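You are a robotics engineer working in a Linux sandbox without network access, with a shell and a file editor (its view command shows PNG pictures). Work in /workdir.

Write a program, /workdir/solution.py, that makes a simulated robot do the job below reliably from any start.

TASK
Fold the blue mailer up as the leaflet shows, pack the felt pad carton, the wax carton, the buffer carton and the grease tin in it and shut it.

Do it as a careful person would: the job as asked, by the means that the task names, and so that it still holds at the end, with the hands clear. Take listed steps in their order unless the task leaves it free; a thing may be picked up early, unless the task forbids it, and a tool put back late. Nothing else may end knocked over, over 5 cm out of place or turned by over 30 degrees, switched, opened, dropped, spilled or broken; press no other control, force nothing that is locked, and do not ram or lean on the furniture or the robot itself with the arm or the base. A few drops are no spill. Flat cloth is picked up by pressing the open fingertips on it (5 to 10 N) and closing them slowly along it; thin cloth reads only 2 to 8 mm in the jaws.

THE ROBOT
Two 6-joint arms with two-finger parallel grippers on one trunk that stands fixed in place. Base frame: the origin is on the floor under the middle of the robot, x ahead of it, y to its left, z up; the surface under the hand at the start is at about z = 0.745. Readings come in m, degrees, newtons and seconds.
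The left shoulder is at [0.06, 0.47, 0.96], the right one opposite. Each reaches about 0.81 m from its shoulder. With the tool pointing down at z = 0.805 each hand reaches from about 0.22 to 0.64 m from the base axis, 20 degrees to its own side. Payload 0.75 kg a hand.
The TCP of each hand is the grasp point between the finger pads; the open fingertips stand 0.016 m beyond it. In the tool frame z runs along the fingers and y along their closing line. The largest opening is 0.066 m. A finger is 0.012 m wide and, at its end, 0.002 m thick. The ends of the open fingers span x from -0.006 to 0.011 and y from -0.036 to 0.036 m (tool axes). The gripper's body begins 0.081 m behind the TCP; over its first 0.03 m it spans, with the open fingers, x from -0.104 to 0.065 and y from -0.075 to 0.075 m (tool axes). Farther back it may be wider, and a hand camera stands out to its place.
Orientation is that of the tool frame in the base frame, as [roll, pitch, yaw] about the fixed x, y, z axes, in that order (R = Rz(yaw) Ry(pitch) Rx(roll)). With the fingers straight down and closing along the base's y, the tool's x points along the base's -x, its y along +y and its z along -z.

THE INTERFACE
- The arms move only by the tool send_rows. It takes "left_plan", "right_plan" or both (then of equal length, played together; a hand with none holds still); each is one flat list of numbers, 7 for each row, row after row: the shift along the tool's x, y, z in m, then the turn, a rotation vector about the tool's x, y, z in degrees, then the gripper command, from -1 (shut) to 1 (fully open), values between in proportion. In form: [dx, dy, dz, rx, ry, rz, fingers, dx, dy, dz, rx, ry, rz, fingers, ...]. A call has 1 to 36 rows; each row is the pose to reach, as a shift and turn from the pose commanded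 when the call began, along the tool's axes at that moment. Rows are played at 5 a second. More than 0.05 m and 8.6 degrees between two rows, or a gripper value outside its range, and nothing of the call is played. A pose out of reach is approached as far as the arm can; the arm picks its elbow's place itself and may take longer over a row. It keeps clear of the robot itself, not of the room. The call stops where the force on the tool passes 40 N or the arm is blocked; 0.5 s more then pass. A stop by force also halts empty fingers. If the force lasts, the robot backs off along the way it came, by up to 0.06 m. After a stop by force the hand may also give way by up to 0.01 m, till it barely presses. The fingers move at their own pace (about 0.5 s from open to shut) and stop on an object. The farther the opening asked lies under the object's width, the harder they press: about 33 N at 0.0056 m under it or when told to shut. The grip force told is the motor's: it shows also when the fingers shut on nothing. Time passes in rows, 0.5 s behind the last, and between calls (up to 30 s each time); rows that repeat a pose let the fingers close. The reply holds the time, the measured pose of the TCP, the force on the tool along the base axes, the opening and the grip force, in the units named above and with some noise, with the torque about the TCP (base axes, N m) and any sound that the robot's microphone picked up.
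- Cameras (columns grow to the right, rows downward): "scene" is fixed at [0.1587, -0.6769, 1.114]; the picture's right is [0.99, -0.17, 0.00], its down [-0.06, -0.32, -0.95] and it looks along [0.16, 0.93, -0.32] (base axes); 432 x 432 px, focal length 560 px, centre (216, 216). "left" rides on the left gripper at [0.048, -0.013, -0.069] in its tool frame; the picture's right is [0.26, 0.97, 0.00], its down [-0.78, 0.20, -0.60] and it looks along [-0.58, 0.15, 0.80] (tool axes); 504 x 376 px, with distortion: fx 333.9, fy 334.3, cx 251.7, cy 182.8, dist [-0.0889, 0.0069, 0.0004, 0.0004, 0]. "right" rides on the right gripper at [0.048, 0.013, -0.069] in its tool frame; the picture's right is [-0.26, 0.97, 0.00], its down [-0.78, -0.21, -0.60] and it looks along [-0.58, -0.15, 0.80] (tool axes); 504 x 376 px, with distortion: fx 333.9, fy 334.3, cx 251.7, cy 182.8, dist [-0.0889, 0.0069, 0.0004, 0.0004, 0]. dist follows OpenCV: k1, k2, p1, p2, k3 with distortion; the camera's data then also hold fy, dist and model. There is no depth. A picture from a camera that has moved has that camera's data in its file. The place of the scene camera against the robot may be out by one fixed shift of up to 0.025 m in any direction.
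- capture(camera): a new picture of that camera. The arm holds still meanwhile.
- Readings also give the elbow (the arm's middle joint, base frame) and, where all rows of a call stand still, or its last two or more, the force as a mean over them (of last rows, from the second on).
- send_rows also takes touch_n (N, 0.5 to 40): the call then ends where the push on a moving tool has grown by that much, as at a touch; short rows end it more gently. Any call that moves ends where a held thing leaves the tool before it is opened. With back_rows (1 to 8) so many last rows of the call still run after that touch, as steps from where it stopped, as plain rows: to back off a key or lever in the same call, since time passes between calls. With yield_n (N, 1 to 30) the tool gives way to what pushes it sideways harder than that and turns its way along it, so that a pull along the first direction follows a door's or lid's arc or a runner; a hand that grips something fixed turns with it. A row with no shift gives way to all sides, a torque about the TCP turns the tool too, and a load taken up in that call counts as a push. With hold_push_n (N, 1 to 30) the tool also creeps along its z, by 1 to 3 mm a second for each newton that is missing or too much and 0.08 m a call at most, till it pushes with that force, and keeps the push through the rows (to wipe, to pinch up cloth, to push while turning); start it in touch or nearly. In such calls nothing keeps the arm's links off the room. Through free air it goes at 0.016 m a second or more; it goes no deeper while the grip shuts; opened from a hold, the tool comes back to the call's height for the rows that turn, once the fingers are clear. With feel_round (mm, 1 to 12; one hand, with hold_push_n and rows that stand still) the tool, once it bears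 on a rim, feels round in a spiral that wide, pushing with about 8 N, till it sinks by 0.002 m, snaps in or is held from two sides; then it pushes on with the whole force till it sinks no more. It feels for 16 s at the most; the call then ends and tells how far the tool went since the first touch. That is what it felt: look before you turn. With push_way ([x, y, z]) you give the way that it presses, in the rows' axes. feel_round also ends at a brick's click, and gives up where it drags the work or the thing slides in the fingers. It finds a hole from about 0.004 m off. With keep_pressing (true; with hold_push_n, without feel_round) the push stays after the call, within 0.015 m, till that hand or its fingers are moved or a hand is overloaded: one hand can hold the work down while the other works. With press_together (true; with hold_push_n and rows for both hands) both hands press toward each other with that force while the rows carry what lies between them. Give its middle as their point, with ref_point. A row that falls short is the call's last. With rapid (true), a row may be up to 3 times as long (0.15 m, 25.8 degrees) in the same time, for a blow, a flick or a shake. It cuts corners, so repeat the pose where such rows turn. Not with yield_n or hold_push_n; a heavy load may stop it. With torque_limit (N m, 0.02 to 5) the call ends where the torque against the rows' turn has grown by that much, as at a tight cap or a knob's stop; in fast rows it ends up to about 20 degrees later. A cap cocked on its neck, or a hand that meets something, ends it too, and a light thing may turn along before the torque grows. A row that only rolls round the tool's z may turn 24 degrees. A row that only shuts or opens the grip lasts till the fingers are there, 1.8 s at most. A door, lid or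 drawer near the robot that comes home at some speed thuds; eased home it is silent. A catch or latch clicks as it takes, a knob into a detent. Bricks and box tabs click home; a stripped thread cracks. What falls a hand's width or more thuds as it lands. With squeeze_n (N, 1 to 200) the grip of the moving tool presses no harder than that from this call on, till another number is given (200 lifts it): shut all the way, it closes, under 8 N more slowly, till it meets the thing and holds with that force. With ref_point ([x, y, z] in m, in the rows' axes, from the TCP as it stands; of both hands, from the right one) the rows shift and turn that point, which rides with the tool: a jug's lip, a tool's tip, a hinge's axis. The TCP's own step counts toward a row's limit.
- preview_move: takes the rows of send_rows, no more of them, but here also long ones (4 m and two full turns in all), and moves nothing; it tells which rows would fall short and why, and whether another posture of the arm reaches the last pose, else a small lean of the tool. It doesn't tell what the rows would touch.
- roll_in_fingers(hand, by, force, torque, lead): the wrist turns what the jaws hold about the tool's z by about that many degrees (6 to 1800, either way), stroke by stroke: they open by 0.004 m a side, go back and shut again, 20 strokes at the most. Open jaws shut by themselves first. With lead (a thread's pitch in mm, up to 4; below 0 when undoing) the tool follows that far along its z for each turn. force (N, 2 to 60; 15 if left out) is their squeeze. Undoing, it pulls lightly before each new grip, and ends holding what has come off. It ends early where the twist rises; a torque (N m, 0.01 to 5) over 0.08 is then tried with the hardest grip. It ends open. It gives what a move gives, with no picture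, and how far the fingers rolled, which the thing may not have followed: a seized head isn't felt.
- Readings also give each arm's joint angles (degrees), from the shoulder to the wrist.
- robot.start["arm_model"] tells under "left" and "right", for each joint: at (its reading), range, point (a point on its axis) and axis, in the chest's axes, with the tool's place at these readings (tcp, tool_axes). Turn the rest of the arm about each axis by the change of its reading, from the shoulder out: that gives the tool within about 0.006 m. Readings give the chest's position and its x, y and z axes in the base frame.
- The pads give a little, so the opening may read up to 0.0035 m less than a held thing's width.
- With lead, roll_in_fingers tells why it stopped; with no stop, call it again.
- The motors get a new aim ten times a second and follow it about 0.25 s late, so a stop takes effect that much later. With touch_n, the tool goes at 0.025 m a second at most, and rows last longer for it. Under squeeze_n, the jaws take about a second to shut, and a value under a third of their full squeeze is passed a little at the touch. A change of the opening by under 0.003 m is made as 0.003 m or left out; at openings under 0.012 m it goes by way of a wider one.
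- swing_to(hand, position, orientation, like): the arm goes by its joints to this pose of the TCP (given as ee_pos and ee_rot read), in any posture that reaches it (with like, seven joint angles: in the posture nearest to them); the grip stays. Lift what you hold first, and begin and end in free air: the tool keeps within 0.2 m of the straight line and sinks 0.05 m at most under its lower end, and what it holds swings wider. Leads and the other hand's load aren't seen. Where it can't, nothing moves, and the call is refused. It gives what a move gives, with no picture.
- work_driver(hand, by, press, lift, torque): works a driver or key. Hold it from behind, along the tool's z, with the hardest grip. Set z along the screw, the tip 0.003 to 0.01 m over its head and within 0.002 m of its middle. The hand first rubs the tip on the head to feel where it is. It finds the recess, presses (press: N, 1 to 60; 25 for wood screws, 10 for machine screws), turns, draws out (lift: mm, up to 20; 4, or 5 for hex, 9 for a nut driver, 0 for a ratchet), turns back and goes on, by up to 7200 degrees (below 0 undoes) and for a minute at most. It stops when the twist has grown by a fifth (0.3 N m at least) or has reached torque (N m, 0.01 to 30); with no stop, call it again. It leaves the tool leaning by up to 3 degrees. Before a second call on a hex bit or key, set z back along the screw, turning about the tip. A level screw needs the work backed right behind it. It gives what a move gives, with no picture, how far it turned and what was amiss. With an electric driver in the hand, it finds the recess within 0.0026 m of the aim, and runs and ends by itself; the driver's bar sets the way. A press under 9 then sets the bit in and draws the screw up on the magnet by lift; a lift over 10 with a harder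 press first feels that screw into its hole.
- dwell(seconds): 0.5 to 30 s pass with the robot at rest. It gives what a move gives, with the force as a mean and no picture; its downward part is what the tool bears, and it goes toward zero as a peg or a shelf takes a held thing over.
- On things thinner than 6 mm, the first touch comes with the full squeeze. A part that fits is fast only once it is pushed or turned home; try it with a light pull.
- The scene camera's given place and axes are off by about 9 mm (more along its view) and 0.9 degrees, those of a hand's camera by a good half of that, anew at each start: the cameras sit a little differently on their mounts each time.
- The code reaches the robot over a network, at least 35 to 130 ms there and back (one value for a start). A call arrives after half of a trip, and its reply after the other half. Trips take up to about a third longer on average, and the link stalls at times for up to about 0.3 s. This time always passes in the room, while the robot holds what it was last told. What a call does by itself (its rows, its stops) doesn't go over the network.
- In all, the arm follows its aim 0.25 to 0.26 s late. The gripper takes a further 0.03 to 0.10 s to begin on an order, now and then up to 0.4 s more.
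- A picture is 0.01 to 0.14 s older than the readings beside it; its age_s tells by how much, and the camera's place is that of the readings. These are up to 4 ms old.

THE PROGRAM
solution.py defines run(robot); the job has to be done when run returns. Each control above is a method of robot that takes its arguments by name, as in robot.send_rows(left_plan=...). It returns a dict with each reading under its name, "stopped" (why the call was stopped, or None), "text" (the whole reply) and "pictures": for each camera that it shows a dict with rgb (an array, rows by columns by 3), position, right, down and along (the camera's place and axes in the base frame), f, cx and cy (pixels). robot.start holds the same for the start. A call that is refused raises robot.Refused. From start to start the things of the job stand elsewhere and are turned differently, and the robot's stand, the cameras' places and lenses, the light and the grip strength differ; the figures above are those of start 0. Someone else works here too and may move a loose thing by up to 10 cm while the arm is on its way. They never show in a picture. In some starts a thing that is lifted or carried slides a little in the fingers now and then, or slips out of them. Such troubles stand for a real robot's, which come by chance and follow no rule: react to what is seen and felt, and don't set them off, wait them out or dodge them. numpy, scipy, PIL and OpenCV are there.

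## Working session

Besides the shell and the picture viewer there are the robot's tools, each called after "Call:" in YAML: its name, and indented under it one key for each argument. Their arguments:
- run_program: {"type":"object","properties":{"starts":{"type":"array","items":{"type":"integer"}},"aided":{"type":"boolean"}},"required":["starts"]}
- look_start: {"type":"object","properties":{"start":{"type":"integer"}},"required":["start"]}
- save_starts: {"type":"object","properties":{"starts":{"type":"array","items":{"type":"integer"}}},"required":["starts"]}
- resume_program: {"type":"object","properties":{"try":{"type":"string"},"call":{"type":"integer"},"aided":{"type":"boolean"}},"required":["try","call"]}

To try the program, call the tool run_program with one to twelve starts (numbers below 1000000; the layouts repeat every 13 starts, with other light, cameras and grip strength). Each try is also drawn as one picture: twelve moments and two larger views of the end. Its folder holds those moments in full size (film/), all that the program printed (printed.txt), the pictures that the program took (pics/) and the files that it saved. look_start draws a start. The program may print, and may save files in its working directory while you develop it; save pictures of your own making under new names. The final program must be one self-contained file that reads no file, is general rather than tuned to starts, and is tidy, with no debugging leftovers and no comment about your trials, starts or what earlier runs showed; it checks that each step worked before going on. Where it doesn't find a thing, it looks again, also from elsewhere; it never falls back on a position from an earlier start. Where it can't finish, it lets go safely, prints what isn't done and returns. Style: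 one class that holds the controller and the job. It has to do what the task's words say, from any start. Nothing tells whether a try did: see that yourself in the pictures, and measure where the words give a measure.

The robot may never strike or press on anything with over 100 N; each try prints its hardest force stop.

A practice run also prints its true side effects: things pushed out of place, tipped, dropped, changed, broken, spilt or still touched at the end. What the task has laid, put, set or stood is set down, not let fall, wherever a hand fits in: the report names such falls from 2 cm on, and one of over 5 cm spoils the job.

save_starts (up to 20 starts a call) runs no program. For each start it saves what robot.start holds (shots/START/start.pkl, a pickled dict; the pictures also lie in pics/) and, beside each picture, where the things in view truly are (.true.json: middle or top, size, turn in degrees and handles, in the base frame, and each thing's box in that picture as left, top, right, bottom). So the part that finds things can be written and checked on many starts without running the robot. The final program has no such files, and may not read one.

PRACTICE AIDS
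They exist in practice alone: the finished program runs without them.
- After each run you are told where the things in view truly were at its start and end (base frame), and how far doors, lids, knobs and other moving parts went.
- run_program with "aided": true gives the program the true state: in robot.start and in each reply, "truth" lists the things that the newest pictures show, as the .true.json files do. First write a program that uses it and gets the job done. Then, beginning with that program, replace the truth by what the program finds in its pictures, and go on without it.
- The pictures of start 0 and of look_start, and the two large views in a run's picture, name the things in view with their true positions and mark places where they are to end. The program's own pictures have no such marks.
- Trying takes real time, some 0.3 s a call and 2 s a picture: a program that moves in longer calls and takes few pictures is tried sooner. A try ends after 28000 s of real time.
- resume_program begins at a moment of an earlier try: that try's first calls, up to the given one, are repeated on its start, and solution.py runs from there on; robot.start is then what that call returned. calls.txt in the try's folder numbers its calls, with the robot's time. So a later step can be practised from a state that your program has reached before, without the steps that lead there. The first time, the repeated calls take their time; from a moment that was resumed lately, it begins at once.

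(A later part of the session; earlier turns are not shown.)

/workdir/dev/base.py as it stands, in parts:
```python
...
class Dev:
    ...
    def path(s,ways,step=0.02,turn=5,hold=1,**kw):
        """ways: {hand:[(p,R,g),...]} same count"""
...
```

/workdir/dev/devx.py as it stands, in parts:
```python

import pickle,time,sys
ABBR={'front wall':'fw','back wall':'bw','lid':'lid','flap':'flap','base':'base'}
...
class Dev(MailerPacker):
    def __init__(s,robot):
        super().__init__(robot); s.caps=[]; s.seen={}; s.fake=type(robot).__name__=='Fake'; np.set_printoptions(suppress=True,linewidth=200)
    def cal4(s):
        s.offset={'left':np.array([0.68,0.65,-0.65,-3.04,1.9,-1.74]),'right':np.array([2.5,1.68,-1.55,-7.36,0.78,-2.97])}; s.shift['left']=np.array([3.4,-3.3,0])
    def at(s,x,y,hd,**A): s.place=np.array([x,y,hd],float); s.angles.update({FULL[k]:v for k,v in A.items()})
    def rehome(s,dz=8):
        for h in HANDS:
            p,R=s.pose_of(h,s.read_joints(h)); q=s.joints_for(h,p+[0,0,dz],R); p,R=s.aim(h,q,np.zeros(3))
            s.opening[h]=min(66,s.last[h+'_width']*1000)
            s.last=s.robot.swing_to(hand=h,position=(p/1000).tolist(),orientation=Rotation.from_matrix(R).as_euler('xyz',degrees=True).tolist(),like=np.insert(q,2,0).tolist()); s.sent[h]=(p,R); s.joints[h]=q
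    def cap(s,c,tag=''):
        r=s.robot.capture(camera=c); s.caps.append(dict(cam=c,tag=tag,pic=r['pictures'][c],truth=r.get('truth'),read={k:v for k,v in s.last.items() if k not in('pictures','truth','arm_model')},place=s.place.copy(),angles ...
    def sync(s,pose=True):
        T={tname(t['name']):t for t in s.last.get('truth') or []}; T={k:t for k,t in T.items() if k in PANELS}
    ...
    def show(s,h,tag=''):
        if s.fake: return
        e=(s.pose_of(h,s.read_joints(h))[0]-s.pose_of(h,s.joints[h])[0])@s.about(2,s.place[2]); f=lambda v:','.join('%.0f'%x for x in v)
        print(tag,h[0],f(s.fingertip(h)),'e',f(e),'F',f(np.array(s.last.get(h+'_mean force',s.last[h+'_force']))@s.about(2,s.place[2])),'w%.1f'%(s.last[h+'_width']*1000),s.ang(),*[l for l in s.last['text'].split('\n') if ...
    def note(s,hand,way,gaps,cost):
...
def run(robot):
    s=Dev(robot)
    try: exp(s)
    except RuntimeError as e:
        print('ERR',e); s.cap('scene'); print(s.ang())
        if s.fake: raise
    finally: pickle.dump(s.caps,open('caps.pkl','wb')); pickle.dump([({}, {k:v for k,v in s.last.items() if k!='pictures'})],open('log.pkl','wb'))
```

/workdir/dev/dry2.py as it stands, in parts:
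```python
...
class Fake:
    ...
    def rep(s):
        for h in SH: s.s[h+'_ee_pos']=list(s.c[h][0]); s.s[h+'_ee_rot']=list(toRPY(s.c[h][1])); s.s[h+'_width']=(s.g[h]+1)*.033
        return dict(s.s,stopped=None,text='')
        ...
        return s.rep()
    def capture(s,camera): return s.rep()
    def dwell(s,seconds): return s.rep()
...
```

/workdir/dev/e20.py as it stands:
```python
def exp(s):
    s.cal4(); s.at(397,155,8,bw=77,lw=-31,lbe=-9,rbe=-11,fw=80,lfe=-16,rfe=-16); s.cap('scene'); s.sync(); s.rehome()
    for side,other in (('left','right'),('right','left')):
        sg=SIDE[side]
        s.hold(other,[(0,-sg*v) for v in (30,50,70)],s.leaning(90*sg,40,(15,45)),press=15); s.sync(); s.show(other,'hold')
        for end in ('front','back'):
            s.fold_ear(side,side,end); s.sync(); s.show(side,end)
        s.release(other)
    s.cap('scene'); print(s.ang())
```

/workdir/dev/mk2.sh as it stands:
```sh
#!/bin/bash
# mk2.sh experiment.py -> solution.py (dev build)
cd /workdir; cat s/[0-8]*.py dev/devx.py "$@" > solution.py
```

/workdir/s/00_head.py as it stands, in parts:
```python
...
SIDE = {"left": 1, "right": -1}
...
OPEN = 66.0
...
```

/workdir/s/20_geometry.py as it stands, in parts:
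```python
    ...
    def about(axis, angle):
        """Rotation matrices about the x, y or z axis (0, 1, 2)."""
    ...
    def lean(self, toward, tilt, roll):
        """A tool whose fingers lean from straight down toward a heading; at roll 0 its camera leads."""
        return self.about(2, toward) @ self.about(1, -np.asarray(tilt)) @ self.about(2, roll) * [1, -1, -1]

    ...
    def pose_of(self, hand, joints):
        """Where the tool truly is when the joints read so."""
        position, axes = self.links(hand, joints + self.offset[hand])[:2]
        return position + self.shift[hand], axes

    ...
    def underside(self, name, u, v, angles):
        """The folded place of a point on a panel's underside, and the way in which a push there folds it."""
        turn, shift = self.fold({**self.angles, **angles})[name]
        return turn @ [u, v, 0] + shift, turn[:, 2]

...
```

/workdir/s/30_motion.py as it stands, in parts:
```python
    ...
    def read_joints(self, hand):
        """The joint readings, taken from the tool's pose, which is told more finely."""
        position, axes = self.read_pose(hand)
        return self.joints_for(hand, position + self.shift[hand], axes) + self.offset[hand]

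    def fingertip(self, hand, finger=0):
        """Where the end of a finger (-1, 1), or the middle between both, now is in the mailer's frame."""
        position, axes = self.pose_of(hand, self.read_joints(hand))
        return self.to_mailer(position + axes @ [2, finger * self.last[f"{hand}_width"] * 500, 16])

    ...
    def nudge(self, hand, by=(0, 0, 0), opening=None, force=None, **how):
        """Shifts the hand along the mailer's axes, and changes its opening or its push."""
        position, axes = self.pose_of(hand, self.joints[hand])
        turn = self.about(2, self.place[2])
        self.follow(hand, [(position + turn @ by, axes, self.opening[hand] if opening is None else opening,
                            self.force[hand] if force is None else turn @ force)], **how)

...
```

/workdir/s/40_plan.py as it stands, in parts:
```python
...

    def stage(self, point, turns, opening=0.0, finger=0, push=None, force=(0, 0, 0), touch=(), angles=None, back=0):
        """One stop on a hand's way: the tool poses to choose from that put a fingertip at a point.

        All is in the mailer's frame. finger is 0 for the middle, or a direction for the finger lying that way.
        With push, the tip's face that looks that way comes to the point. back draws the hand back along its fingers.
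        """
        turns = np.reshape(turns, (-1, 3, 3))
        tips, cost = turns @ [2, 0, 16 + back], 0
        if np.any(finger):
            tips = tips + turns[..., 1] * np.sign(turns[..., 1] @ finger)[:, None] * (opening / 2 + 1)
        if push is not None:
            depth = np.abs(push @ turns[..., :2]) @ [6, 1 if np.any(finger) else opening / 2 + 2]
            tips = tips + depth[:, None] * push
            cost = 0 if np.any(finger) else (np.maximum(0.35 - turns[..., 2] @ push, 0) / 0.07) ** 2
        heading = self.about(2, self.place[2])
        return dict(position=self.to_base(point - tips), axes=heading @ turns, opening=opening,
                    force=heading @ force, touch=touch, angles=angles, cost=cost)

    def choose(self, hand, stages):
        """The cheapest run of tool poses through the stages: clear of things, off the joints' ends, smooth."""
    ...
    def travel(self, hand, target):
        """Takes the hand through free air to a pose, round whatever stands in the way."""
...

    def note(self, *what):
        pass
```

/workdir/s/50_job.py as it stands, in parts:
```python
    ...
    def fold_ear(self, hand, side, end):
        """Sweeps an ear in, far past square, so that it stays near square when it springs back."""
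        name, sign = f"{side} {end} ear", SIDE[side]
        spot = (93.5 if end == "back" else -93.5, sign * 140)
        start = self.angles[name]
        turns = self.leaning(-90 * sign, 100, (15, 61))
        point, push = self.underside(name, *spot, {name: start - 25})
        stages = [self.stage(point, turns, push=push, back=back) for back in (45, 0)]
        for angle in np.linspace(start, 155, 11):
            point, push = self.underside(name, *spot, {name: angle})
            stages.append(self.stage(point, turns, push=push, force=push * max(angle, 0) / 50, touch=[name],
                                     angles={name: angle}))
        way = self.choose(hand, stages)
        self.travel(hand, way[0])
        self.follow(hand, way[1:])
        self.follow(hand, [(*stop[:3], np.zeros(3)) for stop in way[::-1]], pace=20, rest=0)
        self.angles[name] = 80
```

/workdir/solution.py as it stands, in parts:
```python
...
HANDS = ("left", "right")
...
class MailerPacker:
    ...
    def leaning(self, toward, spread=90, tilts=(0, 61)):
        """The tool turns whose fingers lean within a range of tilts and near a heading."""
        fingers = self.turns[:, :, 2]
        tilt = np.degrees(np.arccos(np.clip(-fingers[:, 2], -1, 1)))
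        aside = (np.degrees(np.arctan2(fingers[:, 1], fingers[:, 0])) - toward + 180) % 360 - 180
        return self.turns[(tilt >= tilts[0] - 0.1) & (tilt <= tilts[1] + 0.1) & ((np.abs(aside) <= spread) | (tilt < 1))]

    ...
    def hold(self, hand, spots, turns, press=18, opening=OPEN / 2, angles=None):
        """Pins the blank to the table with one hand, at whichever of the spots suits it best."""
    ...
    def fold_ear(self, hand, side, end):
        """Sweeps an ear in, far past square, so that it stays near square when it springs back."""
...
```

```bash
cd /workdir; python3 - <<'E'
p='s/40_plan.py'; t=open(p).read()
t=t.replace("angles=None, back=0):","angles=None, back=0,\n              facing=0.35):")
t=t.replace("cost = 0 if np.any(finger) else (np.maximum(0.35 - turns[..., 2] @ push, 0) / 0.07) ** 2","cost = (np.maximum(facing - turns[..., 2] @ push, 0) / 0.07) ** 2")
open(p,'w').write(t)
p='s/50_job.py'; t=open(p).read()
t=t.replace("push=push, back=back) for back in (45, 0)]","push=push, back=back, facing=-0.3) for back in (45, 0)]")
t=t.replace("angles={name: angle}))","angles={name: angle}, facing=np.interp(angle, [0, 120], [0, 0.35])))").replace("sign * 140)","sign * 143)")
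open(p,'w').write(t)
E
dev/mk2.sh dev/e20.py; python3 dev/dry2.py 4 39
```

```text
hold r cost 6 gap 22 13 10 | 90/40/-45 90/40/-45 90/40/-45
fold_ear l cost 37 gap 16 6 14 26 31 28 29 26 23 20 17 14 10 | -76/41/-119 -63/45/-117 -63/45/-117 -90/50/-105
fold_ear l cost 17 gap 29 15 18 18 20 22 18 19 20 20 15 14 12 | -127/50/172 -121/58/-179 -90/60/-165 -81/61/-159
hold l cost 8 gap 23 13 11 | -90/20/30 -90/20/45 -90/20/45
fold_ear r cost 20 gap 20 19 35 35 33 26 14 29 24 27 26 24 15 | 18/32/147 18/32/147 63/22/57 104/41/-14
fold_ear r cost 114 gap 19 -2 25 28 15 18 20 18 18 18 18 16 11 | 90/40/-165 90/60/135 90/60/105 81/61/84

dry ok: robot 104 s, cpu 4.8 s, max rotvec step 8.0
```

Call:
resume_program:
  try: "039_start4"
  call: 107
  aided: true

```text
start 4: the program ran to its end; ended at 288 s after 32 calls; force stops 0; side effects: none; picture: runs/042_start4/film.png
truly, at the start (base frame, m): blue mailer middle [0.386, 0.152, 0.746], turned -84.0 degrees; felt pad carton middle [0.424, -0.345, 0.763], turned -169.0 degrees; blue mailer inside top [0.389, 0.152, 0.748], turned -84.0 degrees; wax carton middle [0.411, -0.278, 0.763], turned -169.0 degrees; buffer carton middle [0.398, -0.213, 0.763], turned -169.0 degrees; grease tin middle [0.343, -0.153, 0.763], turned -169.0 degrees; blue mailer front wall middle [0.292, 0.143, 0.746], turned to 0.0 degrees (shut 90.0, open 0.0); blue mailer right front ear middle [0.306, 0.016, 0.746], turned to -0.0 degrees (shut 90.0, open 0.0); blue mailer right outer wall middle [0.399, 0.017, 0.746], turned to 0.0 degrees (shut 90.0, open 0.0); blue mailer right wall top middle [0.402, -0.019, 0.746], turned to 0.0 degrees (shut 90.0, open 0.0); blue mailer back wall middle [0.479, 0.161, 0.746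], turned to -0.0 degrees (shut 90.0, open 0.0); spares board middle [0.405, -0.249, 0.749], turned -169.0 degrees; blue mailer right back ear middle [0.49, 0.034, 0.746], turned to 0.0 degrees (shut 90.0, open 0.0); blue mailer left front ear middle [0.281, 0.27, 0.746], turned to -0.0 degrees (shut 90.0, open 0.0); blue mailer right inner wall middle [0.406, -0.054, 0.746], turned to 0.0 degrees (shut 90.0, open 0.0); blue mailer left outer wall middle [0.372, 0.287, 0.746], turned to 0.0 degrees (shut 90.0, open 0.0)
truly, at the end (base frame, m): blue mailer middle [0.41, 0.166, 0.746], turned -73.0 degrees; felt pad carton middle [0.424, -0.345, 0.763], turned -169.0 degrees; blue mailer inside top [0.413, 0.167, 0.748], turned -73.0 degrees; wax carton middle [0.411, -0.279, 0.763], turned -169.0 degrees; buffer carton middle [0.398, -0.214, 0.763], turned -169.0 degrees; grease tin middle [0.344, -0.153, 0.763], turned -169.0 degrees; blue mailer right back ear middle [0.493, 0.063, 0.779], turned to 34.2 degrees (shut 90.0, open 0.0); blue mailer left front ear middle [0.334, 0.252, 0.785], turned to 81.1 degrees (shut 90.0, open 0.0); blue mailer right lid wing middle [0.511, 0.075, 0.872], turned to 8.6 degrees (shut 90.0, open 0.0); blue mailer right inner wall middle [0.47, -0.032, 0.747], turned to 0.0 degrees (shut 90.0, open 0.0); blue mailer right wall top middle [0.46, 0.001, 0.747], turned to 0.3 degrees (shut 90.0, open 0.0); blue mailer right outer wall middle [0.449, 0.036, 0.747], turned to 0.0 degrees (shut 90.0, open 0.0); blue mailer left back ear middle [0.415, 0.278, 0.78], turned to 77.4 degrees (shut 90.0, open 0.0); blue mailer lid middle [0.48, 0.187, 0.871], turned to 0.9 degrees (shut 90.0, open 0.0); blue mailer front wall middle [0.34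, 0.145, 0.777], turned to 69.1 degrees (shut 90.0, open 0.0); blue mailer back wall middle [0.472, 0.185, 0.779], turned to 83.8 degrees (shut 90.0, open 0.0)
truly, parts that move: blue mailer front wall turns from 90 (shut) to 0 (open) degrees: 0 at the start, 0 to 80.7 on the way, 69.1 at the end; blue mailer right front ear turns from 90 (shut) to 0 (open) degrees: -0 at the start, -16.6 to 160.4 on the way, 82.4 at the end; blue mailer right outer wall turns from 90 (shut) to 0 (open) degrees: 0 at the start, 0 to 0.1 on the way, 0 at the end; blue mailer right wall top turns from 90 (shut) to 0 (open) degrees: 0 at the start, 0 to 0.3 on the way, 0.3 at the end; blue mailer back wall turns from 90 (shut) to 0 (open) degrees: -0 at the start, -0 to 92.1 on the way, 83.8 at the end; blue mailer right back ear turns from 90 (shut) to 0 (open) degrees: 0 at the start, -11.2 to 54.3 on the way, 34.2 at the end; blue mailer left front ear turns from 90 (shut) to 0 (open) degrees: -0 at the start, -16.6 to 158 on the way, 81.1 at the end; blue mailer right inner wall turns from 90 (shut) to 0 (open) degrees: 0 at the start, 0 to 0 on the way, 0 at the end
hold r -14,-63,9 e -2,-2,-2 F -7,-7,18 w31.7  M397,155,8 rfe=-17 fw=81 rbe=-11 bw=77 rw=-2 lfe=-17
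front l -107,156,60 e -0,0,-1 F 5,-2,-5 w0.0  M398,156,8 fw=73 lfe=81
back l 118,159,51 e -1,-0,-4 F 12,-2,-5 w0.0  M397,156,8 lbe=77 bw=66
hold l -16,42,7 e -4,3,-0 F -3,3,20 w32.3  M396,155,8
front r -126,-129,57 e 0,-2,-4 F 5,9,-5 w0.0  fw=69 rfe=82
back r 58,-183,54 e -0,-1,0 F -16,-4,2 w0.0  M410,166,17 rbe=34 rw=9 bw=84
```

```bash
cd /workdir; ls runs/042_start4/film; tail -8 runs/042_start4/calls.txt; python3 - <<'E'
import cv2,glob,numpy as np
f=sorted(glob.glob('/workdir/runs/042_start4/film/*'))
ims=[cv2.imread(x) for x in f[-4:]]
print([i.shape for i in ims])
ims=[cv2.resize((255*(i[int(.15*i.shape[0]):int(.7*i.shape[0]),int(.2*i.shape[1]):int(.75*i.shape[1])]/255.)**.6).astype(np.uint8),(480,480),interpolation=cv2.INTER_CUBIC) for i in ims]
cv2.imwrite('/tmp/a.png',np.hstack(ims[-3:]))
E
```

```text
00_177s.png
01_177s.png
02_177s.png
03_190s.png
04_205s.png
05_220s.png
06_235s.png
07_249s.png
08_264s.png
09_281s.png
10_288s.png
11_288s.png
132 263.6 s send_rows
133 266.3 s send_rows
134 270.6 s send_rows
135 273.9 s send_rows
136 280.9 s send_rows
137 286.6 s send_rows
138 288.2 s send_rows
139 288.3 s capture
[(400, 640, 3), (400, 640, 3), (400, 640, 3), (400, 640, 3)]
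```

View /tmp/a.png

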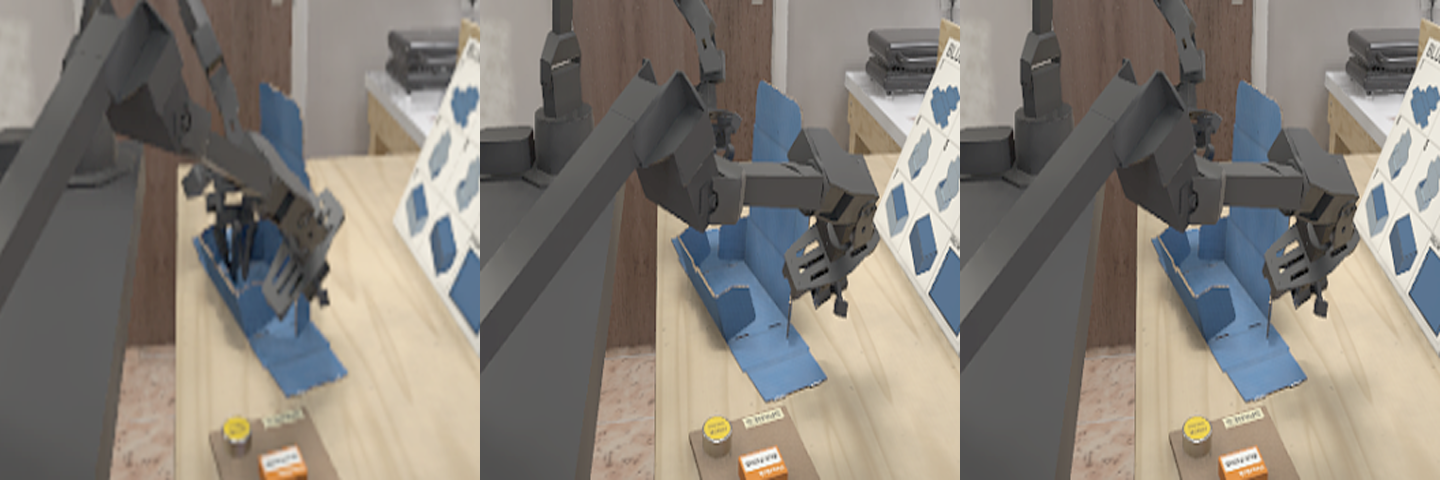

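```bash
cd /workdir; python3 - <<'E'
p='dev/devx.py'; t=open(p).read()
t=t.replace("import pickle,time,sys","import pickle,time,sys,copy,base64,zlib\nKEEP=('offset','shift','bias','slack','force','opening','sent','joints','place','angles','obstacles')")
t=t.replace("np.set_printoptions(suppress=True,linewidth=200)\n","""np.set_printoptions(suppress=True,linewidth=200)
        s.states={}; s.trace=False
        if STATE: s.__dict__.update(pickle.loads(zlib.decompress(base64.b64decode(STATE)))); s.keep()
    def keep(s): s.states[s.last['time_s']]=copy.deepcopy({k:getattr(s,k) for k in KEEP if hasattr(s,k)})
    def play(s,*a,**k):
        try: super().play(*a,**k)
        finally: s.keep()
    def follow(s,h,targets,pace=12,rest=1):
        if not s.trace or len(targets)<3: return super().follow(h,targets,pace,rest)
        for i in range(0,len(targets),s.trace):
            super().follow(h,targets[i:i+s.trace],pace,rest if i+s.trace>=len(targets) else 0); s.show(h,min(i+s.trace,len(targets)))
""")
t=t.replace("s.last={**s.last,'truth':r.get('truth')}; return r","s.last={**s.last,'truth':r.get('truth'),'time_s':r['time_s']}; s.keep(); return r")
t=t.replace("    finally: pickle.dump(s.caps,","    finally: pickle.dump(s.states,open('states.pkl','wb')); pickle.dump(s.caps,")
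open(p,'w').write(t)
open('dev/mk2.sh','w').write('''#!/bin/bash
# mk2.sh experiment.py [RUN [CALL]] -> solution.py (dev build, with the controller state of that moment inlined), then dry run
cd /workdir; cat s/[0-8]*.py dev/devx.py "$1" > solution.py
python3 - $2 $3 <<'P' >> solution.py
import sys,glob,pickle,base64,zlib,os
st=''
if len(sys.argv)>1:
    d=glob.glob(f'/workdir/runs/{int(sys.argv[1]):03d}_*')[0]; L=[l.split() for l in open(d+'/calls.txt') if l.split()[0].isdigit()]
    c=sys.argv[2] if len(sys.argv)>2 else L[-1][0]; t=[float(l[1]) for l in L if l[0]==c][0]
    if os.path.exists(d+'/states.pkl'):
        S=pickle.load(open(d+'/states.pkl','rb')); k=max(x for x in S if x<=t+.06); st=base64.b64encode(zlib.compress(pickle.dumps(S[k]))).decode(); print('state at',k,'for',os.path.basename(d),'call',c,'time',t,file=sys.stderr)
print(f'STATE={st!r}')
P
python3 dev/dry2.py ${START:-4} $2
''')
p='dev/devx.py'; t=open(p).read()
t=t.replace("(STATE)))); s.keep()","""(STATE)))); s.keep()
        if STATE and s.fake:
            robot.c={h:[s.sent[h][0]/1000,s.sent[h][1]] for h in HANDS}; robot.g={h:s.opening[h]/33-1 for h in HANDS}; s.last=robot.rep()""")
open(p,'w').write(t)
E
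cat > dev/e21.py <<'E'
def exp(s):
    s.cal4(); s.at(396,155,8,bw=66,lw=-31,lbe=77,rbe=-11,fw=69,lfe=81,rfe=82); s.cap('scene'); s.rehome(); s.sync()
    s.hold('left',[(0,v) for v in (30,50,70)],s.leaning(-90,40,(15,45)),press=15); s.sync(); s.show('left','hold')
    s.trace=1; s.fold_ear('right','right','back'); s.cap('scene')
E
dev/mk2.sh dev/e21.py 42
```

```text
hold l cost 4 gap 36 18 13 | -90/20/30 -90/20/45 -90/20/45
fold_ear r cost 164 gap 18 -2 22 27 31 29 28 24 21 29 23 18 14 | 90/40/-165 90/50/165 76/41/-166 63/45/-123
dry ok: robot 28 s, cpu 0.9 s, max rotvec step 7.6
```

Call:
resume_program:
  try: "042_start4"
  call: 133
  aided: true

```text
start 4: the program crashed; ended at 266 s after 1 calls; force stops 0; side effects: spares box is still touched; picture: runs/043_start4/film.png
truly, at the start (base frame, m): blue mailer middle [0.386, 0.152, 0.746], turned -84.0 degrees; felt pad carton middle [0.424, -0.345, 0.763], turned -169.0 degrees; blue mailer inside top [0.389, 0.152, 0.748], turned -84.0 degrees; wax carton middle [0.411, -0.278, 0.763], turned -169.0 degrees; buffer carton middle [0.398, -0.213, 0.763], turned -169.0 degrees; grease tin middle [0.343, -0.153, 0.763], turned -169.0 degrees; blue mailer front wall middle [0.292, 0.143, 0.746], turned to 0.0 degrees (shut 90.0, open 0.0); blue mailer right front ear middle [0.306, 0.016, 0.746], turned to -0.0 degrees (shut 90.0, open 0.0); blue mailer right outer wall middle [0.399, 0.017, 0.746], turned to 0.0 degrees (shut 90.0, open 0.0); blue mailer right wall top middle [0.402, -0.019, 0.746], turned to 0.0 degrees (shut 90.0, open 0.0); blue mailer back wall middle [0.479, 0.161, 0.746], turned to -0.0 degrees (shut 90.0, open 0.0); spares board middle [0.405, -0.249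, 0.749], turned -169.0 degrees; blue mailer right back ear middle [0.49, 0.034, 0.746], turned to 0.0 degrees (shut 90.0, open 0.0); blue mailer left front ear middle [0.281, 0.27, 0.746], turned to -0.0 degrees (shut 90.0, open 0.0); blue mailer right inner wall middle [0.406, -0.054, 0.746], turned to 0.0 degrees (shut 90.0, open 0.0); blue mailer left outer wall middle [0.372, 0.287, 0.746], turned to 0.0 degrees (shut 90.0, open 0.0)
truly, at the end (base frame, m): blue mailer middle [0.396, 0.155, 0.746], turned -82.0 degrees; felt pad carton middle [0.424, -0.345, 0.763], turned -169.0 degrees; blue mailer inside top [0.4, 0.156, 0.748], turned -82.0 degrees; wax carton middle [0.411, -0.279, 0.763], turned -169.0 degrees; buffer carton middle [0.398, -0.214, 0.763], turned -169.0 degrees; grease tin middle [0.344, -0.153, 0.763], turned -169.0 degrees; blue mailer left front ear middle [0.335, 0.252, 0.785], turned to 81.1 degrees (shut 90.0, open 0.0); blue mailer front wall middle [0.324, 0.145, 0.777], turned to 69.1 degrees (shut 90.0, open 0.0); blue mailer left back ear middle [0.43, 0.267, 0.786], turned to 77.4 degrees (shut 90.0, open 0.0); blue mailer left outer wall middle [0.377, 0.29, 0.746], turned to 0.0 degrees (shut 90.0, open 0.0); blue mailer right front ear middle [0.364, 0.046, 0.785], turned to 82.4 degrees (shut 90.0, open 0.0); blue mailer back wall middle [0.47, 0.166, 0.776], turned to 66.5 degrees (shut 90.0, open 0.0); blue mailer right outer wall middle [0.415, 0.02, 0.747], turned to 0.1 degrees (shut 90.0, open 0.0); blue mailer right wall top middle [0.42, -0.015, 0.747], turned to 0.3 degrees (shut 90.0, open 0.0); blue mailer left inner wall middle [0.367, 0.36, 0.747], turned to 0.8 degrees (shut 90.0, open 0.0); blue mailer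 lid middle [0.506, 0.171, 0.861], turned to -0.1 degrees (shut 90.0, open 0.0)
truly, parts that move: blue mailer front wall turns from 90 (shut) to 0 (open) degrees: 0 at the start, 0 to 80.7 on the way, 69.1 at the end; blue mailer right front ear turns from 90 (shut) to 0 (open) degrees: -0 at the start, -16.6 to 160.4 on the way, 82.4 at the end; blue mailer right outer wall turns from 90 (shut) to 0 (open) degrees: 0 at the start, 0 to 0.1 on the way, 0.1 at the end; blue mailer right wall top turns from 90 (shut) to 0 (open) degrees: 0 at the start, 0 to 0.3 on the way, 0.3 at the end; blue mailer back wall turns from 90 (shut) to 0 (open) degrees: -0 at the start, -0 to 76.7 on the way, 66.5 at the end; blue mailer right back ear turns from 90 (shut) to 0 (open) degrees: 0 at the start, -11.2 to 0 on the way, -11.2 at the end; blue mailer left front ear turns from 90 (shut) to 0 (open) degrees: -0 at the start, -16.6 to 158 on the way, 81.1 at the end; blue mailer right inner wall turns from 90 (shut) to 0 (open) degrees: 0 at the start, 0 to 0 on the way, 0 at the end
Traceback (most recent call last):
  File "solution.py", line 513, in run
    try: exp(s)
         ~~~^^^
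  File "solution.py", line 519, in exp
    s.cal4(); s.at(396,155,8,bw=66,lw=-31,lbe=77,rbe=-11,fw=69,lfe=81,rfe=82); s.cap('scene'); s.rehome(); s.sync()
                                                                               ~~~~~^^^^^^^^^
  File "solution.py", line 484, in cap
    r=s.robot.capture(camera=c); s.caps.append(dict(cam=c,tag=tag,pic=r['pictures'][c],truth=r.get('truth'),read={k:v for k,v in s.last.items() if k not in('pictures','truth','arm_model')},place=s.place.copy(),angles=dict(s.angles))); s.last={**s.last,'truth':r.get('truth'),'time_s':r['time_s']}; s.keep(); return r
                                                                                                                                                                                                                                                                                            ~^^^^^^^^^^
KeyError: 'time_s'
```

```bash
cd /workdir; sed -i "s/,'time_s':r\['time_s'\]}/}/" dev/devx.py; sed -i "s/def capture(s,camera): return s.rep()/def capture(s,camera): return {'pictures':s.start['pictures'],'text':'','stopped':None}/" dev/dry2.py; dev/mk2.sh dev/e21.py 42
```

```text
hold l cost 4 gap 36 18 13 | -90/20/30 -90/20/45 -90/20/45
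fold_ear r cost 164 gap 18 -2 22 27 31 29 28 24 21 29 23 18 14 | 90/40/-165 90/50/165 76/41/-166 63/45/-123
dry ok: robot 28 s, cpu 0.9 s, max rotvec step 7.6
```

Call:
resume_program:
  try: "042_start4"
  call: 133
  aided: true

```text
start 4: the program ran to its end; ended at 306 s after 34 calls; force stops 0; side effects: spares box is still touched; picture: runs/044_start4/film.png
truly, at the start (base frame, m): blue mailer middle [0.386, 0.152, 0.746], turned -84.0 degrees; felt pad carton middle [0.424, -0.345, 0.763], turned -169.0 degrees; blue mailer inside top [0.389, 0.152, 0.748], turned -84.0 degrees; wax carton middle [0.411, -0.278, 0.763], turned -169.0 degrees; buffer carton middle [0.398, -0.213, 0.763], turned -169.0 degrees; grease tin middle [0.343, -0.153, 0.763], turned -169.0 degrees; blue mailer front wall middle [0.292, 0.143, 0.746], turned to 0.0 degrees (shut 90.0, open 0.0); blue mailer right front ear middle [0.306, 0.016, 0.746], turned to -0.0 degrees (shut 90.0, open 0.0); blue mailer right outer wall middle [0.399, 0.017, 0.746], turned to 0.0 degrees (shut 90.0, open 0.0); blue mailer right wall top middle [0.402, -0.019, 0.746], turned to 0.0 degrees (shut 90.0, open 0.0); blue mailer back wall middle [0.479, 0.161, 0.746], turned to -0.0 degrees (shut 90.0, open 0.0); spares board middle [0.405, -0.249, 0.749], turned -169.0 degrees; blue mailer right back ear middle [0.49, 0.034, 0.746], turned to 0.0 degrees (shut 90.0, open 0.0); blue mailer left front ear middle [0.281, 0.27, 0.746], turned to -0.0 degrees (shut 90.0, open 0.0); blue mailer right inner wall middle [0.406, -0.054, 0.746], turned to 0.0 degrees (shut 90.0, open 0.0); blue mailer left outer wall middle [0.372, 0.287, 0.746], turned to 0.0 degrees (shut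 90.0, open 0.0)
truly, at the end (base frame, m): blue mailer middle [0.395, 0.156, 0.746], turned -82.0 degrees; felt pad carton middle [0.424, -0.345, 0.763], turned -169.0 degrees; blue mailer inside top [0.399, 0.156, 0.748], turned -82.0 degrees; wax carton middle [0.411, -0.279, 0.763], turned -169.0 degrees; buffer carton middle [0.398, -0.214, 0.763], turned -169.0 degrees; grease tin middle [0.344, -0.153, 0.763], turned -169.0 degrees; blue mailer left front ear middle [0.334, 0.252, 0.785], turned to 81.1 degrees (shut 90.0, open 0.0); blue mailer right lid wing middle [0.534, 0.058, 0.856], turned to -1.7 degrees (shut 90.0, open 0.0); blue mailer front wall middle [0.323, 0.146, 0.777], turned to 69.1 degrees (shut 90.0, open 0.0); blue mailer right back ear middle [0.462, 0.06, 0.787], turned to 80.1 degrees (shut 90.0, open 0.0); blue mailer left outer wall middle [0.376, 0.291, 0.746], turned to 0.0 degrees (shut 90.0, open 0.0); blue mailer left back ear middle [0.433, 0.268, 0.787], turned to 77.4 degrees (shut 90.0, open 0.0); blue mailer back wall middle [0.472, 0.167, 0.775], turned to 60.9 degrees (shut 90.0, open 0.0); blue mailer right wall top middle [0.42, -0.014, 0.747], turned to 0.3 degrees (shut 90.0, open 0.0); blue mailer right outer wall middle [0.414, 0.021, 0.747], turned to 0.1 degrees (shut 90.0, open 0.0); blue mailer right inner wall middle [0.424, -0.049, 0.747], turned to 0.0 degrees (shut 90.0, open 0.0)
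truly, parts that move: blue mailer front wall turns from 90 (shut) to 0 (open) degrees: 0 at the start, 0 to 69.1 on the way, 69.1 at the end; blue mailer right front ear turns from 90 (shut) to 0 (open) degrees: -0 at the start, -0 to 82.4 on the way, 82.4 at the end; blue mailer right outer wall turns from 90 (shut) to 0 (open) degrees: 0 at the start, 0 to 0.1 on the way, 0.1 at the end; blue mailer right wall top turns from 90 (shut) to 0 (open) degrees: 0 at the start, 0 to 0.3 on the way, 0.3 at the end; blue mailer back wall turns from 90 (shut) to 0 (open) degrees: -0 at the start, -0 to 80.6 on the way, 60.9 at the end; blue mailer right back ear turns from 90 (shut) to 0 (open) degrees: 0 at the start, -11.2 to 152 on the way, 80.1 at the end; blue mailer left front ear turns from 90 (shut) to 0 (open) degrees: -0 at the start, -0 to 81.1 on the way, 81.1 at the end; blue mailer right inner wall turns from 90 (shut) to 0 (open) degrees: 0 at the start, 0 to 0 on the way, 0 at the end
hold l -17,42,7 e -4,3,-1 F -3,3,23 w31.9  M395,156,8 lfe=81 fw=69 lbe=77 rfe=82 bw=67
1 r 104,-138,18 e 4,-6,-1 F 8,3,0 w0.0  rbe=-11 rw=-2
2 r 86,-142,29 e 1,-1,2 F 1,1,3 w0.0  rbe=-2 bw=72
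3 r 75,-148,23 e 1,-4,-8 F 16,6,-6 w0.0  rbe=4 bw=77
4 r 63,-145,28 e -0,-3,-7 F 15,7,-6 w0.0  rbe=16
5 r 53,-141,32 e -0,-4,-7 F 13,5,-7 w0.0  rbe=25 bw=80
6 r 45,-132,37 e -0,-3,-7 F 13,4,-7 w0.0  rbe=39
7 r 37,-122,39 e -1,-3,-7 F 11,5,-6 w0.0  rbe=60
8 r 32,-108,42 e -2,-0,-6 F 12,6,-6 w0.0  rbe=85
9 r 30,-92,41 e -5,2,-6 F 9,6,-7 w0.0  rbe=107 bw=76
10 r 38,-80,48 e -1,1,1 F -9,-8,4 w0.0  rbe=121 bw=69
11 r 48,-70,44 e 1,-1,1 F -10,-8,4 w0.0  rbe=137 bw=66
12 r 56,-63,41 e 2,-0,1 F -11,-10,4 w0.0  rbe=152 bw=61
1 r 55,-63,41 e 2,0,1 F -1,-0,2 w0.0 
2 r 45,-71,37 e -1,-1,-6 F 11,8,-5 w0.0  rbe=135
3 r 36,-82,40 e -2,-0,-7 F 9,7,-5 w0.0  rbe=118
4 r 33,-95,41 e -2,-1,-6 F 9,7,-6 w0.0  rbe=101
5 r 37,-109,48 e 2,-2,0 F -10,-6,3 w0.0  rbe=84
6 r 38,-119,48 e -0,-0,1 F -11,-6,4 w0.0  rbe=80
7 r 47,-129,47 e 2,0,4 F -7,-3,4 w0.0 
8 r 54,-137,41 e 0,-0,1 F -11,-7,3 w0.0 
9 r 64,-143,37 e 0,-1,2 F -12,-6,4 w0.0 
10 r 73,-143,32 e -1,0,1 F -13,-6,3 w0.0 
11 r 84,-141,27 e -1,0,1 F -14,-6,4 w0.0 
12 r 98,-133,12 e -2,-0,-7 F 16,9,-6 w0.0 
13 r 98,-163,52 e -2,-1,-2 F -12,-5,1 w0.0
```

```bash
cd /workdir
python3 - <<'E'
p='s/40_plan.py'; t=open(p).read()
t=t.replace('''    def note(self''','''    def forking(self, toward, tilts, sways=(0,), twists=(0,)):
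        """The tool turns whose closing line runs toward a heading, tilted along it and swayed about it."""
        return np.array([self.about(2, toward + twist) @ self.about(1, -tilt) @ self.about(0, sway) @ self.lean(0, 0, roll)
                         for twist in twists for tilt in tilts for sway in sways for roll in (90, -90)])

    def note(self''')
open(p,'w').write(t)
E
cat >> s/50_job.py <<'E'
    def push_panel(self, hand, name, spot, start, end, turns, force=0.0):
        """Pushes a panel with the shut fingers from one angle to another, and comes back the same way."""
        stages = []
        for angle in np.linspace(start, end, int(abs(end - start) / 15) + 2):
            point, push = self.underside(name, *spot, {name: angle})
            if not stages:
                stages.append(self.stage(point, turns, push=push, back=40, facing=0))
            stages.append(self.stage(point, turns, push=push, force=push * force * (angle - start) / (end - start),
                                     touch=[name], angles={name: max(angle, self.angles[name])}, facing=0.1))
        way = self.choose(hand, stages)
        self.travel(hand, way[0])
        self.follow(hand, way[1:])
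        self.follow(hand, [(*stop[:3], np.zeros(3)) for stop in way[::-1]], pace=20, rest=0)

    def chain(self, side, outer, bend):
        return {f"{side} outer wall": outer, f"{side} wall top": bend / 2, f"{side} inner wall": bend / 2}

    def lift_chain(self, side, press=5):
        """Catches the inner wall's edge with a fingertip, and curls the side up."""
        hand, sign, name = side, SIDE[side], f"{side} inner wall"
        inward, toward = np.array([0, -sign, 0.0]), -90 * sign
        touch = list(self.chain(side, 0, 0))
        edge = np.array([0, sign * 239.2, 0])
        upright = self.forking(toward, [7])
        stages = [self.stage(edge - 4 * inward + [0, 0, z], upright, OPEN, -inward, inward, facing=-1) for z in (40, 6, -2)]
        for lift in (0, 5, 10, 20, 30, 45, 60, 75, 90, 105, 120, 135):
            angles = self.chain(side, 0.4 * lift, 0.6 * lift)
            point, push = self.underside(name, 0, sign * np.interp(lift, [0, 45, 90], [238, 238, 225]), angles)
            turns = self.forking(toward, [np.interp(lift, [45, 135], [7, 45])], (0,) if lift < 45 else range(-20, 21, 10))
            force = np.interp(lift, [0, 30, 60], [press, press, 0]) * inward + push * np.interp(lift, [0, 5, 135], [0, 1.5, 3])
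            stages.append(self.stage(point, turns, OPEN, -inward, inward, force, touch, angles, facing=-1))
        way = self.choose(hand, stages)
        self.travel(hand, way[0])
        self.follow(hand, way[1:2], rest=0)
        self.follow(hand, [(*way[2][:3], np.array([0, 0, -2.0]))], pace=4)
        lift = self.pose_of(hand, self.read_joints(hand))[0][2] - way[2][0][2] - 2
        way = [(stop[0] + [0, 0, lift], *stop[1:]) for stop in way[3:]]
        self.follow(hand, [(*way[0][:3], way[0][3] + [0, 0, -1])], pace=3, rest=2)
        self.follow(hand, way[1:])
        self.follow(hand, [(*stop[:3], np.zeros(3)) for stop in way[:4:-1]], pace=20, rest=0)
        self.nudge(hand, -25 * inward + [0, 0, 50], pace=20, rest=0)
        self.angles.update(self.chain(side, 25, 35))

    def roll_chain(self, side):
        """Stands the outer wall up with one finger while the other rolls the inner wall down, then pinches both."""
        hand, sign, name = side, SIDE[side], f"{side} inner wall"
        inward, toward = np.array([0, -sign, 0.0]), -90 * sign
        touch = list(self.chain(side, 0, 0))
        stages = []
        for outer, bend, tilt in ((15, 20, 30), (25, 35, 35), (38, 48, 40), (48, 62, 45), (56, 80, 45), (72, 84, 45),
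                                  (90, 90, 45)):
            angles = self.chain(side, outer, bend)
            point, push = self.underside(name, 0, sign * 216, angles)
            turns = self.forking(toward, [tilt], range(-30, 31, 10))
            if not stages:
                stages.append(self.stage(point - 25 * inward + [0, 0, 25], turns, OPEN, inward))
            stages.append(self.stage(point, turns, OPEN, inward, None, push * bend / 40 + inward * max(outer - 56, 0) / 10,
                                     touch, angles))
        for bend in (105, 120, 135, 150, 165, 180):
            angles = self.chain(side, 90, bend)
            inner = self.underside(name, 0, sign * 216, angles)[0]
            outer = self.underside(f"{side} outer wall", 0, sign * 124, angles)[0]
            tilt = np.degrees(np.arctan2((inner - outer)[2], (inner - outer) @ inward)) if bend < 180 else 0
            stages.append(self.stage(outer, self.forking(toward, [tilt], range(-30, 31, 10)),
                                     min(np.linalg.norm(inner - outer) - 2, OPEN), -inward, touch=touch, angles=angles))
        way = self.choose(hand, stages)
        self.travel(hand, way[0])
        self.follow(hand, way[1:], rest=3)

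E
cat > dev/e22.py <<'E'
def exp(s):
    s.cap('scene'); s.sync(); h='right'
    s.push_panel(h,'front wall',(-115,-65),55,90,s.leaning(30,90,(10,61)),2); s.show(h,'fw'); s.sync()
    s.push_panel(h,'back wall',(115,-88),50,90,s.leaning(120,90,(10,61)),2); s.show(h,'bw'); s.sync()
    s.trace=2; s.lift_chain('right'); s.show(h,'rest'); s.cap('scene'); s.sync()
    s.trace=1; s.roll_chain('right'); s.cap('scene'); s.cap('right'); s.cap('left')
E
dev/mk2.sh dev/e22.py 44
```

```text
push_panel r cost 9 gap 22 21 24 24 25 | 34/36/176 34/36/176 34/36/176 34/36/176
push_panel r cost 268 gap 10 0 0 1 1 | 90/60/-180 81/61/174 90/60/165 90/60/-180
lift_chain r cost 9 gap 40 40 40 40 40 40 39 34 36 38 40 40 40 39 24 | 90/7/90 90/7/90 90/20/90 90/45/90
roll_chain r cost 92 gap 34 40 40 40 38 23 19 5 4 4 4 4 4 1 | 71/31/107 76/46/100 72/34/105 -0/20/180
dry ok: robot 61 s, cpu 1.0 s, max rotvec step 7.9state at 306.2 for 044_start4 call 167 time 306.3
```

```bash
cd /workdir; python3 - <<'E'
p='s/50_job.py'; t=open(p).read()
t=t.replace("def push_panel(self, hand, name, spot, start, end, turns, force=0.0):","def push_panel(self, hand, name, spot, start, end, turns, force=0.0, at=None):")
t=t.replace("point, push = self.underside(name, *spot, {name: angle})\n            if not stages","point, push = self.underside(at or name, *spot, {name: angle})\n            if not stages")
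t=t.replace("touch=[name], angles={name: max(angle, self.angles[name])}","touch=[at or name], angles={name: max(angle, self.angles[name])}")
open(p,'w').write(t)
E
sed -i "s/(115,-88),50,90,s.leaning(120,90,(10,61)),2)/(190,-130),52,92,s.leaning(90,90,(10,61)),1,'right wing')/" dev/e22.py; dev/mk2.sh dev/e22.py 44
```

```text
push_panel r cost 9 gap 22 21 24 24 25 | 34/36/176 34/36/176 34/36/176 34/36/176
push_panel r cost 143 gap 25 38 29 28 29 | 81/61/-21 81/61/-21 90/60/-15 99/61/-24
lift_chain r cost 8 gap 40 40 40 40 40 40 39 34 36 38 40 40 40 39 24 | 90/7/90 90/7/90 90/20/90 90/45/90
roll_chain r cost 92 gap 34 40 40 40 38 23 19 5 4 4 4 4 4 1 | 71/31/107 76/46/100 72/34/105 -0/20/180
dry ok: robot 62 s, cpu 1.2 s, max rotvec step 7.8state at 306.2 for 044_start4 call 167 time 306.3
```

```bash
cd /workdir; python3 - <<'E'
p='s/50_job.py'; t=open(p).read()
t=t.replace("""        touch = list(self.chain(side, 0, 0))
        stages = []""","""        touch = [*self.chain(side, 0, 0), f"{side} front ear", f"{side} back ear"]
        stages = []""")
open(p,'w').write(t)
E
sed -i "s/s.show(h,'bw'); s.sync()/s.show(h,'bw'); s.sync(); s.angles.update({'front wall':83,'back wall':83} if s.fake else {})/" dev/e22.py;  dev/mk2.sh dev/e22.py 44
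```

```text
push_panel r cost 9 gap 22 21 24 24 25 | 34/36/176 34/36/176 34/36/176 34/36/176
push_panel r cost 143 gap 25 38 29 28 29 | 81/61/-21 81/61/-21 90/60/-15 99/61/-24
lift_chain r cost 8 gap 38 35 34 34 35 36 38 34 28 40 40 40 40 40 28 | 90/7/90 90/7/90 90/20/90 90/45/90
roll_chain r cost 85 gap 34 40 40 40 40 40 30 6 14 9 8 8 8 6 | 71/31/107 76/46/100 56/38/118 -0/30/180
dry ok: robot 63 s, cpu 1.1 s, max rotvec step 7.8state at 306.2 for 044_start4 call 167 time 306.3
```

Call:
resume_program:
  try: "044_start4"
  call: 167
  aided: true

```text
start 4: the program ran to its end; ended at 374 s after 43 calls; force stops 0; side effects: spares box is still touched; spares box right front ear is still touched; picture: runs/045_start4/film.png
truly, at the start (base frame, m): blue mailer middle [0.386, 0.152, 0.746], turned -84.0 degrees; felt pad carton middle [0.424, -0.345, 0.763], turned -169.0 degrees; blue mailer inside top [0.389, 0.152, 0.748], turned -84.0 degrees; wax carton middle [0.411, -0.278, 0.763], turned -169.0 degrees; buffer carton middle [0.398, -0.213, 0.763], turned -169.0 degrees; grease tin middle [0.343, -0.153, 0.763], turned -169.0 degrees; blue mailer front wall middle [0.292, 0.143, 0.746], turned to 0.0 degrees (shut 90.0, open 0.0); blue mailer right front ear middle [0.306, 0.016, 0.746], turned to -0.0 degrees (shut 90.0, open 0.0); blue mailer right outer wall middle [0.399, 0.017, 0.746], turned to 0.0 degrees (shut 90.0, open 0.0); blue mailer right wall top middle [0.402, -0.019, 0.746], turned to 0.0 degrees (shut 90.0, open 0.0); blue mailer back wall middle [0.479, 0.161, 0.746], turned to -0.0 degrees (shut 90.0, open 0.0); spares board middle [0.405, -0.249, 0.749], turned -169.0 degrees; blue mailer right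 back ear middle [0.49, 0.034, 0.746], turned to 0.0 degrees (shut 90.0, open 0.0); blue mailer left front ear middle [0.281, 0.27, 0.746], turned to -0.0 degrees (shut 90.0, open 0.0); blue mailer right inner wall middle [0.406, -0.054, 0.746], turned to 0.0 degrees (shut 90.0, open 0.0); blue mailer left outer wall middle [0.372, 0.287, 0.746], turned to 0.0 degrees (shut 90.0, open 0.0)
truly, at the end (base frame, m): blue mailer middle [0.397, 0.156, 0.746], turned -81.0 degrees; felt pad carton middle [0.424, -0.345, 0.763], turned -169.0 degrees; blue mailer inside top [0.4, 0.157, 0.748], turned -81.0 degrees; wax carton middle [0.411, -0.279, 0.763], turned -169.0 degrees; buffer carton middle [0.398, -0.214, 0.763], turned -169.0 degrees; grease tin middle [0.344, -0.153, 0.763], turned -169.0 degrees; blue mailer right front ear middle [0.371, 0.049, 0.783], turned to 85.4 degrees (shut 90.0, open 0.0); blue mailer right back ear middle [0.45, 0.058, 0.781], turned to 78.0 degrees (shut 90.0, open 0.0); blue mailer right outer wall middle [0.417, 0.022, 0.747], turned to 0.0 degrees (shut 90.0, open 0.0); blue mailer left front ear middle [0.34, 0.254, 0.783], turned to 80.4 degrees (shut 90.0, open 0.0); blue mailer front wall middle [0.329, 0.146, 0.778], turned to 78.2 degrees (shut 90.0, open 0.0); blue mailer left back ear middle [0.419, 0.267, 0.781], turned to 77.3 degrees (shut 90.0, open 0.0); blue mailer right wall top middle [0.422, -0.014, 0.747], turned to 7.8 degrees (shut 90.0, open 0.0); blue mailer left outer wall middle [0.376, 0.291, 0.747], turned to 0.0 degrees (shut 90.0, open 0.0); blue mailer back wall middle [0.461, 0.166, 0.779], turned to 83.1 degrees (shut 90.0, open 0.0); blue mailer right inner wall middle [0.427, -0.048, 0.751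], turned to -1.6 degrees (shut 90.0, open 0.0)
truly, parts that move: blue mailer front wall turns from 90 (shut) to 0 (open) degrees: 0 at the start, 0 to 87.2 on the way, 78.2 at the end; blue mailer right front ear turns from 90 (shut) to 0 (open) degrees: -0 at the start, -0 to 90.4 on the way, 85.4 at the end; blue mailer right outer wall turns from 90 (shut) to 0 (open) degrees: 0 at the start, 0 to 6.8 on the way, 0 at the end; blue mailer right wall top turns from 90 (shut) to 0 (open) degrees: 0 at the start, 0 to 13.6 on the way, 7.8 at the end; blue mailer back wall turns from 90 (shut) to 0 (open) degrees: -0 at the start, -0 to 92.2 on the way, 83.1 at the end; blue mailer right back ear turns from 90 (shut) to 0 (open) degrees: 0 at the start, -11.2 to 152 on the way, 78 at the end; blue mailer left front ear turns from 90 (shut) to 0 (open) degrees: -0 at the start, -0 to 81.1 on the way, 80.4 at the end; blue mailer right inner wall turns from 90 (shut) to 0 (open) degrees: 0 at the start, -1.6 to 13 on the way, -1.6 at the end
fw r -119,-77,69 e -1,1,-4 F 5,10,-4 w0.0  M396,156,8 lfe=80 fw=81 lbe=77 rfe=82 bw=61 rbe=80
bw r 140,-167,112 e 1,-3,-7 F 17,7,-5 w0.0  rw=1 bw=84
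2 r -1,-204,12 e -1,0,-5 F 6,-1,-4 w66.0  M396,156,9 riw=2 rwt=2 row=3
4 r -0,-194,45 e -0,1,-3 F -0,-6,-4 w66.0  riw=13 rwt=14 row=7
6 r -2,-162,83 e -2,4,-3 F 12,9,-2 w65.9  rwt=8 riw=-2
8 r -7,-125,102 e -7,6,-4 F 13,10,-2 w65.9  row=0
10 r -7,-92,115 e -7,6,-3 F 3,3,2 w65.9 
11 r -6,-80,114 e -6,3,-3 F 2,1,3 w65.9 
2 r -1,-98,112 e -1,0,-6 F 0,0,-4 w65.9 
4 r -0,-132,102 e -0,-1,-4 F -7,-6,-1 w65.9 
6 r 1,-167,88 e 1,-1,2 F -11,-9,-0 w65.9 
7 r 1,-185,70 e 1,-1,1 F -10,-9,1 w65.9 
rest r 1,-209,114 e 1,-0,-5 F 12,10,-2 w65.9 
1 r -0,-235,28 e -1,1,2 F -9,-5,3 w65.9 
2 r -2,-216,47 e -2,1,-2 F -0,-1,-5 w65.9 
3 r -3,-186,68 e -3,2,2 F -9,-4,3 w65.9 
4 r -3,-156,72 e -3,4,1 F -8,-5,3 w65.9 
5 r -4,-131,67 e -4,3,-0 F -10,-6,2 w65.9 
6 r -10,-104,54 e -9,4,-9 F 9,6,-6 w65.9 
7 r -10,-77,46 e -9,5,-2 F -8,-8,4 w65.9  rfe=90
8 r -2,-83,35 e -2,-1,-6 F 7,6,-7 w58.8  rfe=85
9 r 1,-84,38 e 1,-1,2 F -8,-8,2 w49.9  rfe=82 fw=80
10 r -1,-87,33 e -1,-1,2 F -8,-9,2 w39.8 
11 r 0,-92,29 e 0,-2,1 F -9,-10,1 w29.8  rbe=79
12 r 0,-96,27 e 0,-2,2 F -8,-10,3 w18.8  M397,156,9 fw=79
13 r 1,-101,24 e 1,-1,1 F -8,-12,2 w7.8  rfe=85
```

```bash
cd /workdir; python3 - <<'E'
p='s/50_job.py'; t=open(p).read()
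t=t.replace("""            angles = self.chain(side, 0.4 * lift, 0.6 * lift)
            point, push = self.underside(name, 0, sign * np.interp(lift, [0, 45, 90], [238, 238, 225]), angles)
            turns = self.forking(toward, [np.interp(lift, [45, 135], [7, 45])], (0,) if lift < 45 else range(-20, 21, 10))
            force = np.interp(lift, [0, 30, 60], [press, press, 0]) * inward""","""            outer = np.interp(lift, [0, 45, 135], [0, 7, 42])
            angles = self.chain(side, outer, lift - outer)
            point, push = self.underside(name, 0, sign * np.interp(lift, [30, 75], [238, 222]), angles)
            turns = self.forking(toward, [np.interp(lift, [30, 135], [7, 45])], (0,) if lift < 45 else range(-20, 21, 10))
            force = np.interp(lift, [0, 30, 60], [press, press, 0]) * inward""")
open(p,'w').write(t)
p='dev/devx.py'; t=open(p).read()
t=t.replace("print(tag,h[0],f(s.fingertip(h))","print(*(['@%.1f'%s.last['time_s']] if isinstance(tag,str) else []),tag,h[0],f(s.fingertip(h))")
open(p,'w').write(t)
E
sed -n '168,182p' runs/045_start4/calls.txt | tr '\n' ';'
cat > dev/e23.py <<'E'
def exp(s):
    s.cap('scene'); s.sync(); h='right'
    s.trace=2; s.lift_chain('right'); s.show(h,'rest'); s.cap('scene'); s.sync()
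    if s.seen.get('right inner wall',0)<8 and not s.fake: return
    s.trace=1; s.roll_chain('right'); s.cap('scene'); s.cap('right'); s.cap('left')
E
dev/mk2.sh dev/e23.py 45 176
```

```text
168 306.4 s capture;169 311.1 s send_rows;170 313.3 s send_rows;171 315.0 s send_rows;172 319.3 s send_rows;173 323.5 s send_rows;174 324.5 s send_rows;175 328.2 s send_rows;176 331.2 s send_rows;177 335.1 s send_rows;178 337.9 s send_rows;179 339.0 s send_rows;180 340.2 s send_rows;181 341.5 s send_rows;182 342.5 s send_rows;lift_chain r cost 10 gap 40 40 40 40 40 40 40 36 34 30 35 40 40 34 28 | 90/7/90 90/7/90 90/23/90 90/45/90
roll_chain r cost 34 gap 34 40 40 40 40 40 40 35 32 30 29 27 26 13 | 71/31/107 76/46/100 72/34/105 -0/20/180
dry ok: robot 38 s, cpu 0.5 s, max rotvec step 7.7state at 331.2 for 045_start4 call 176 time 331.2
```

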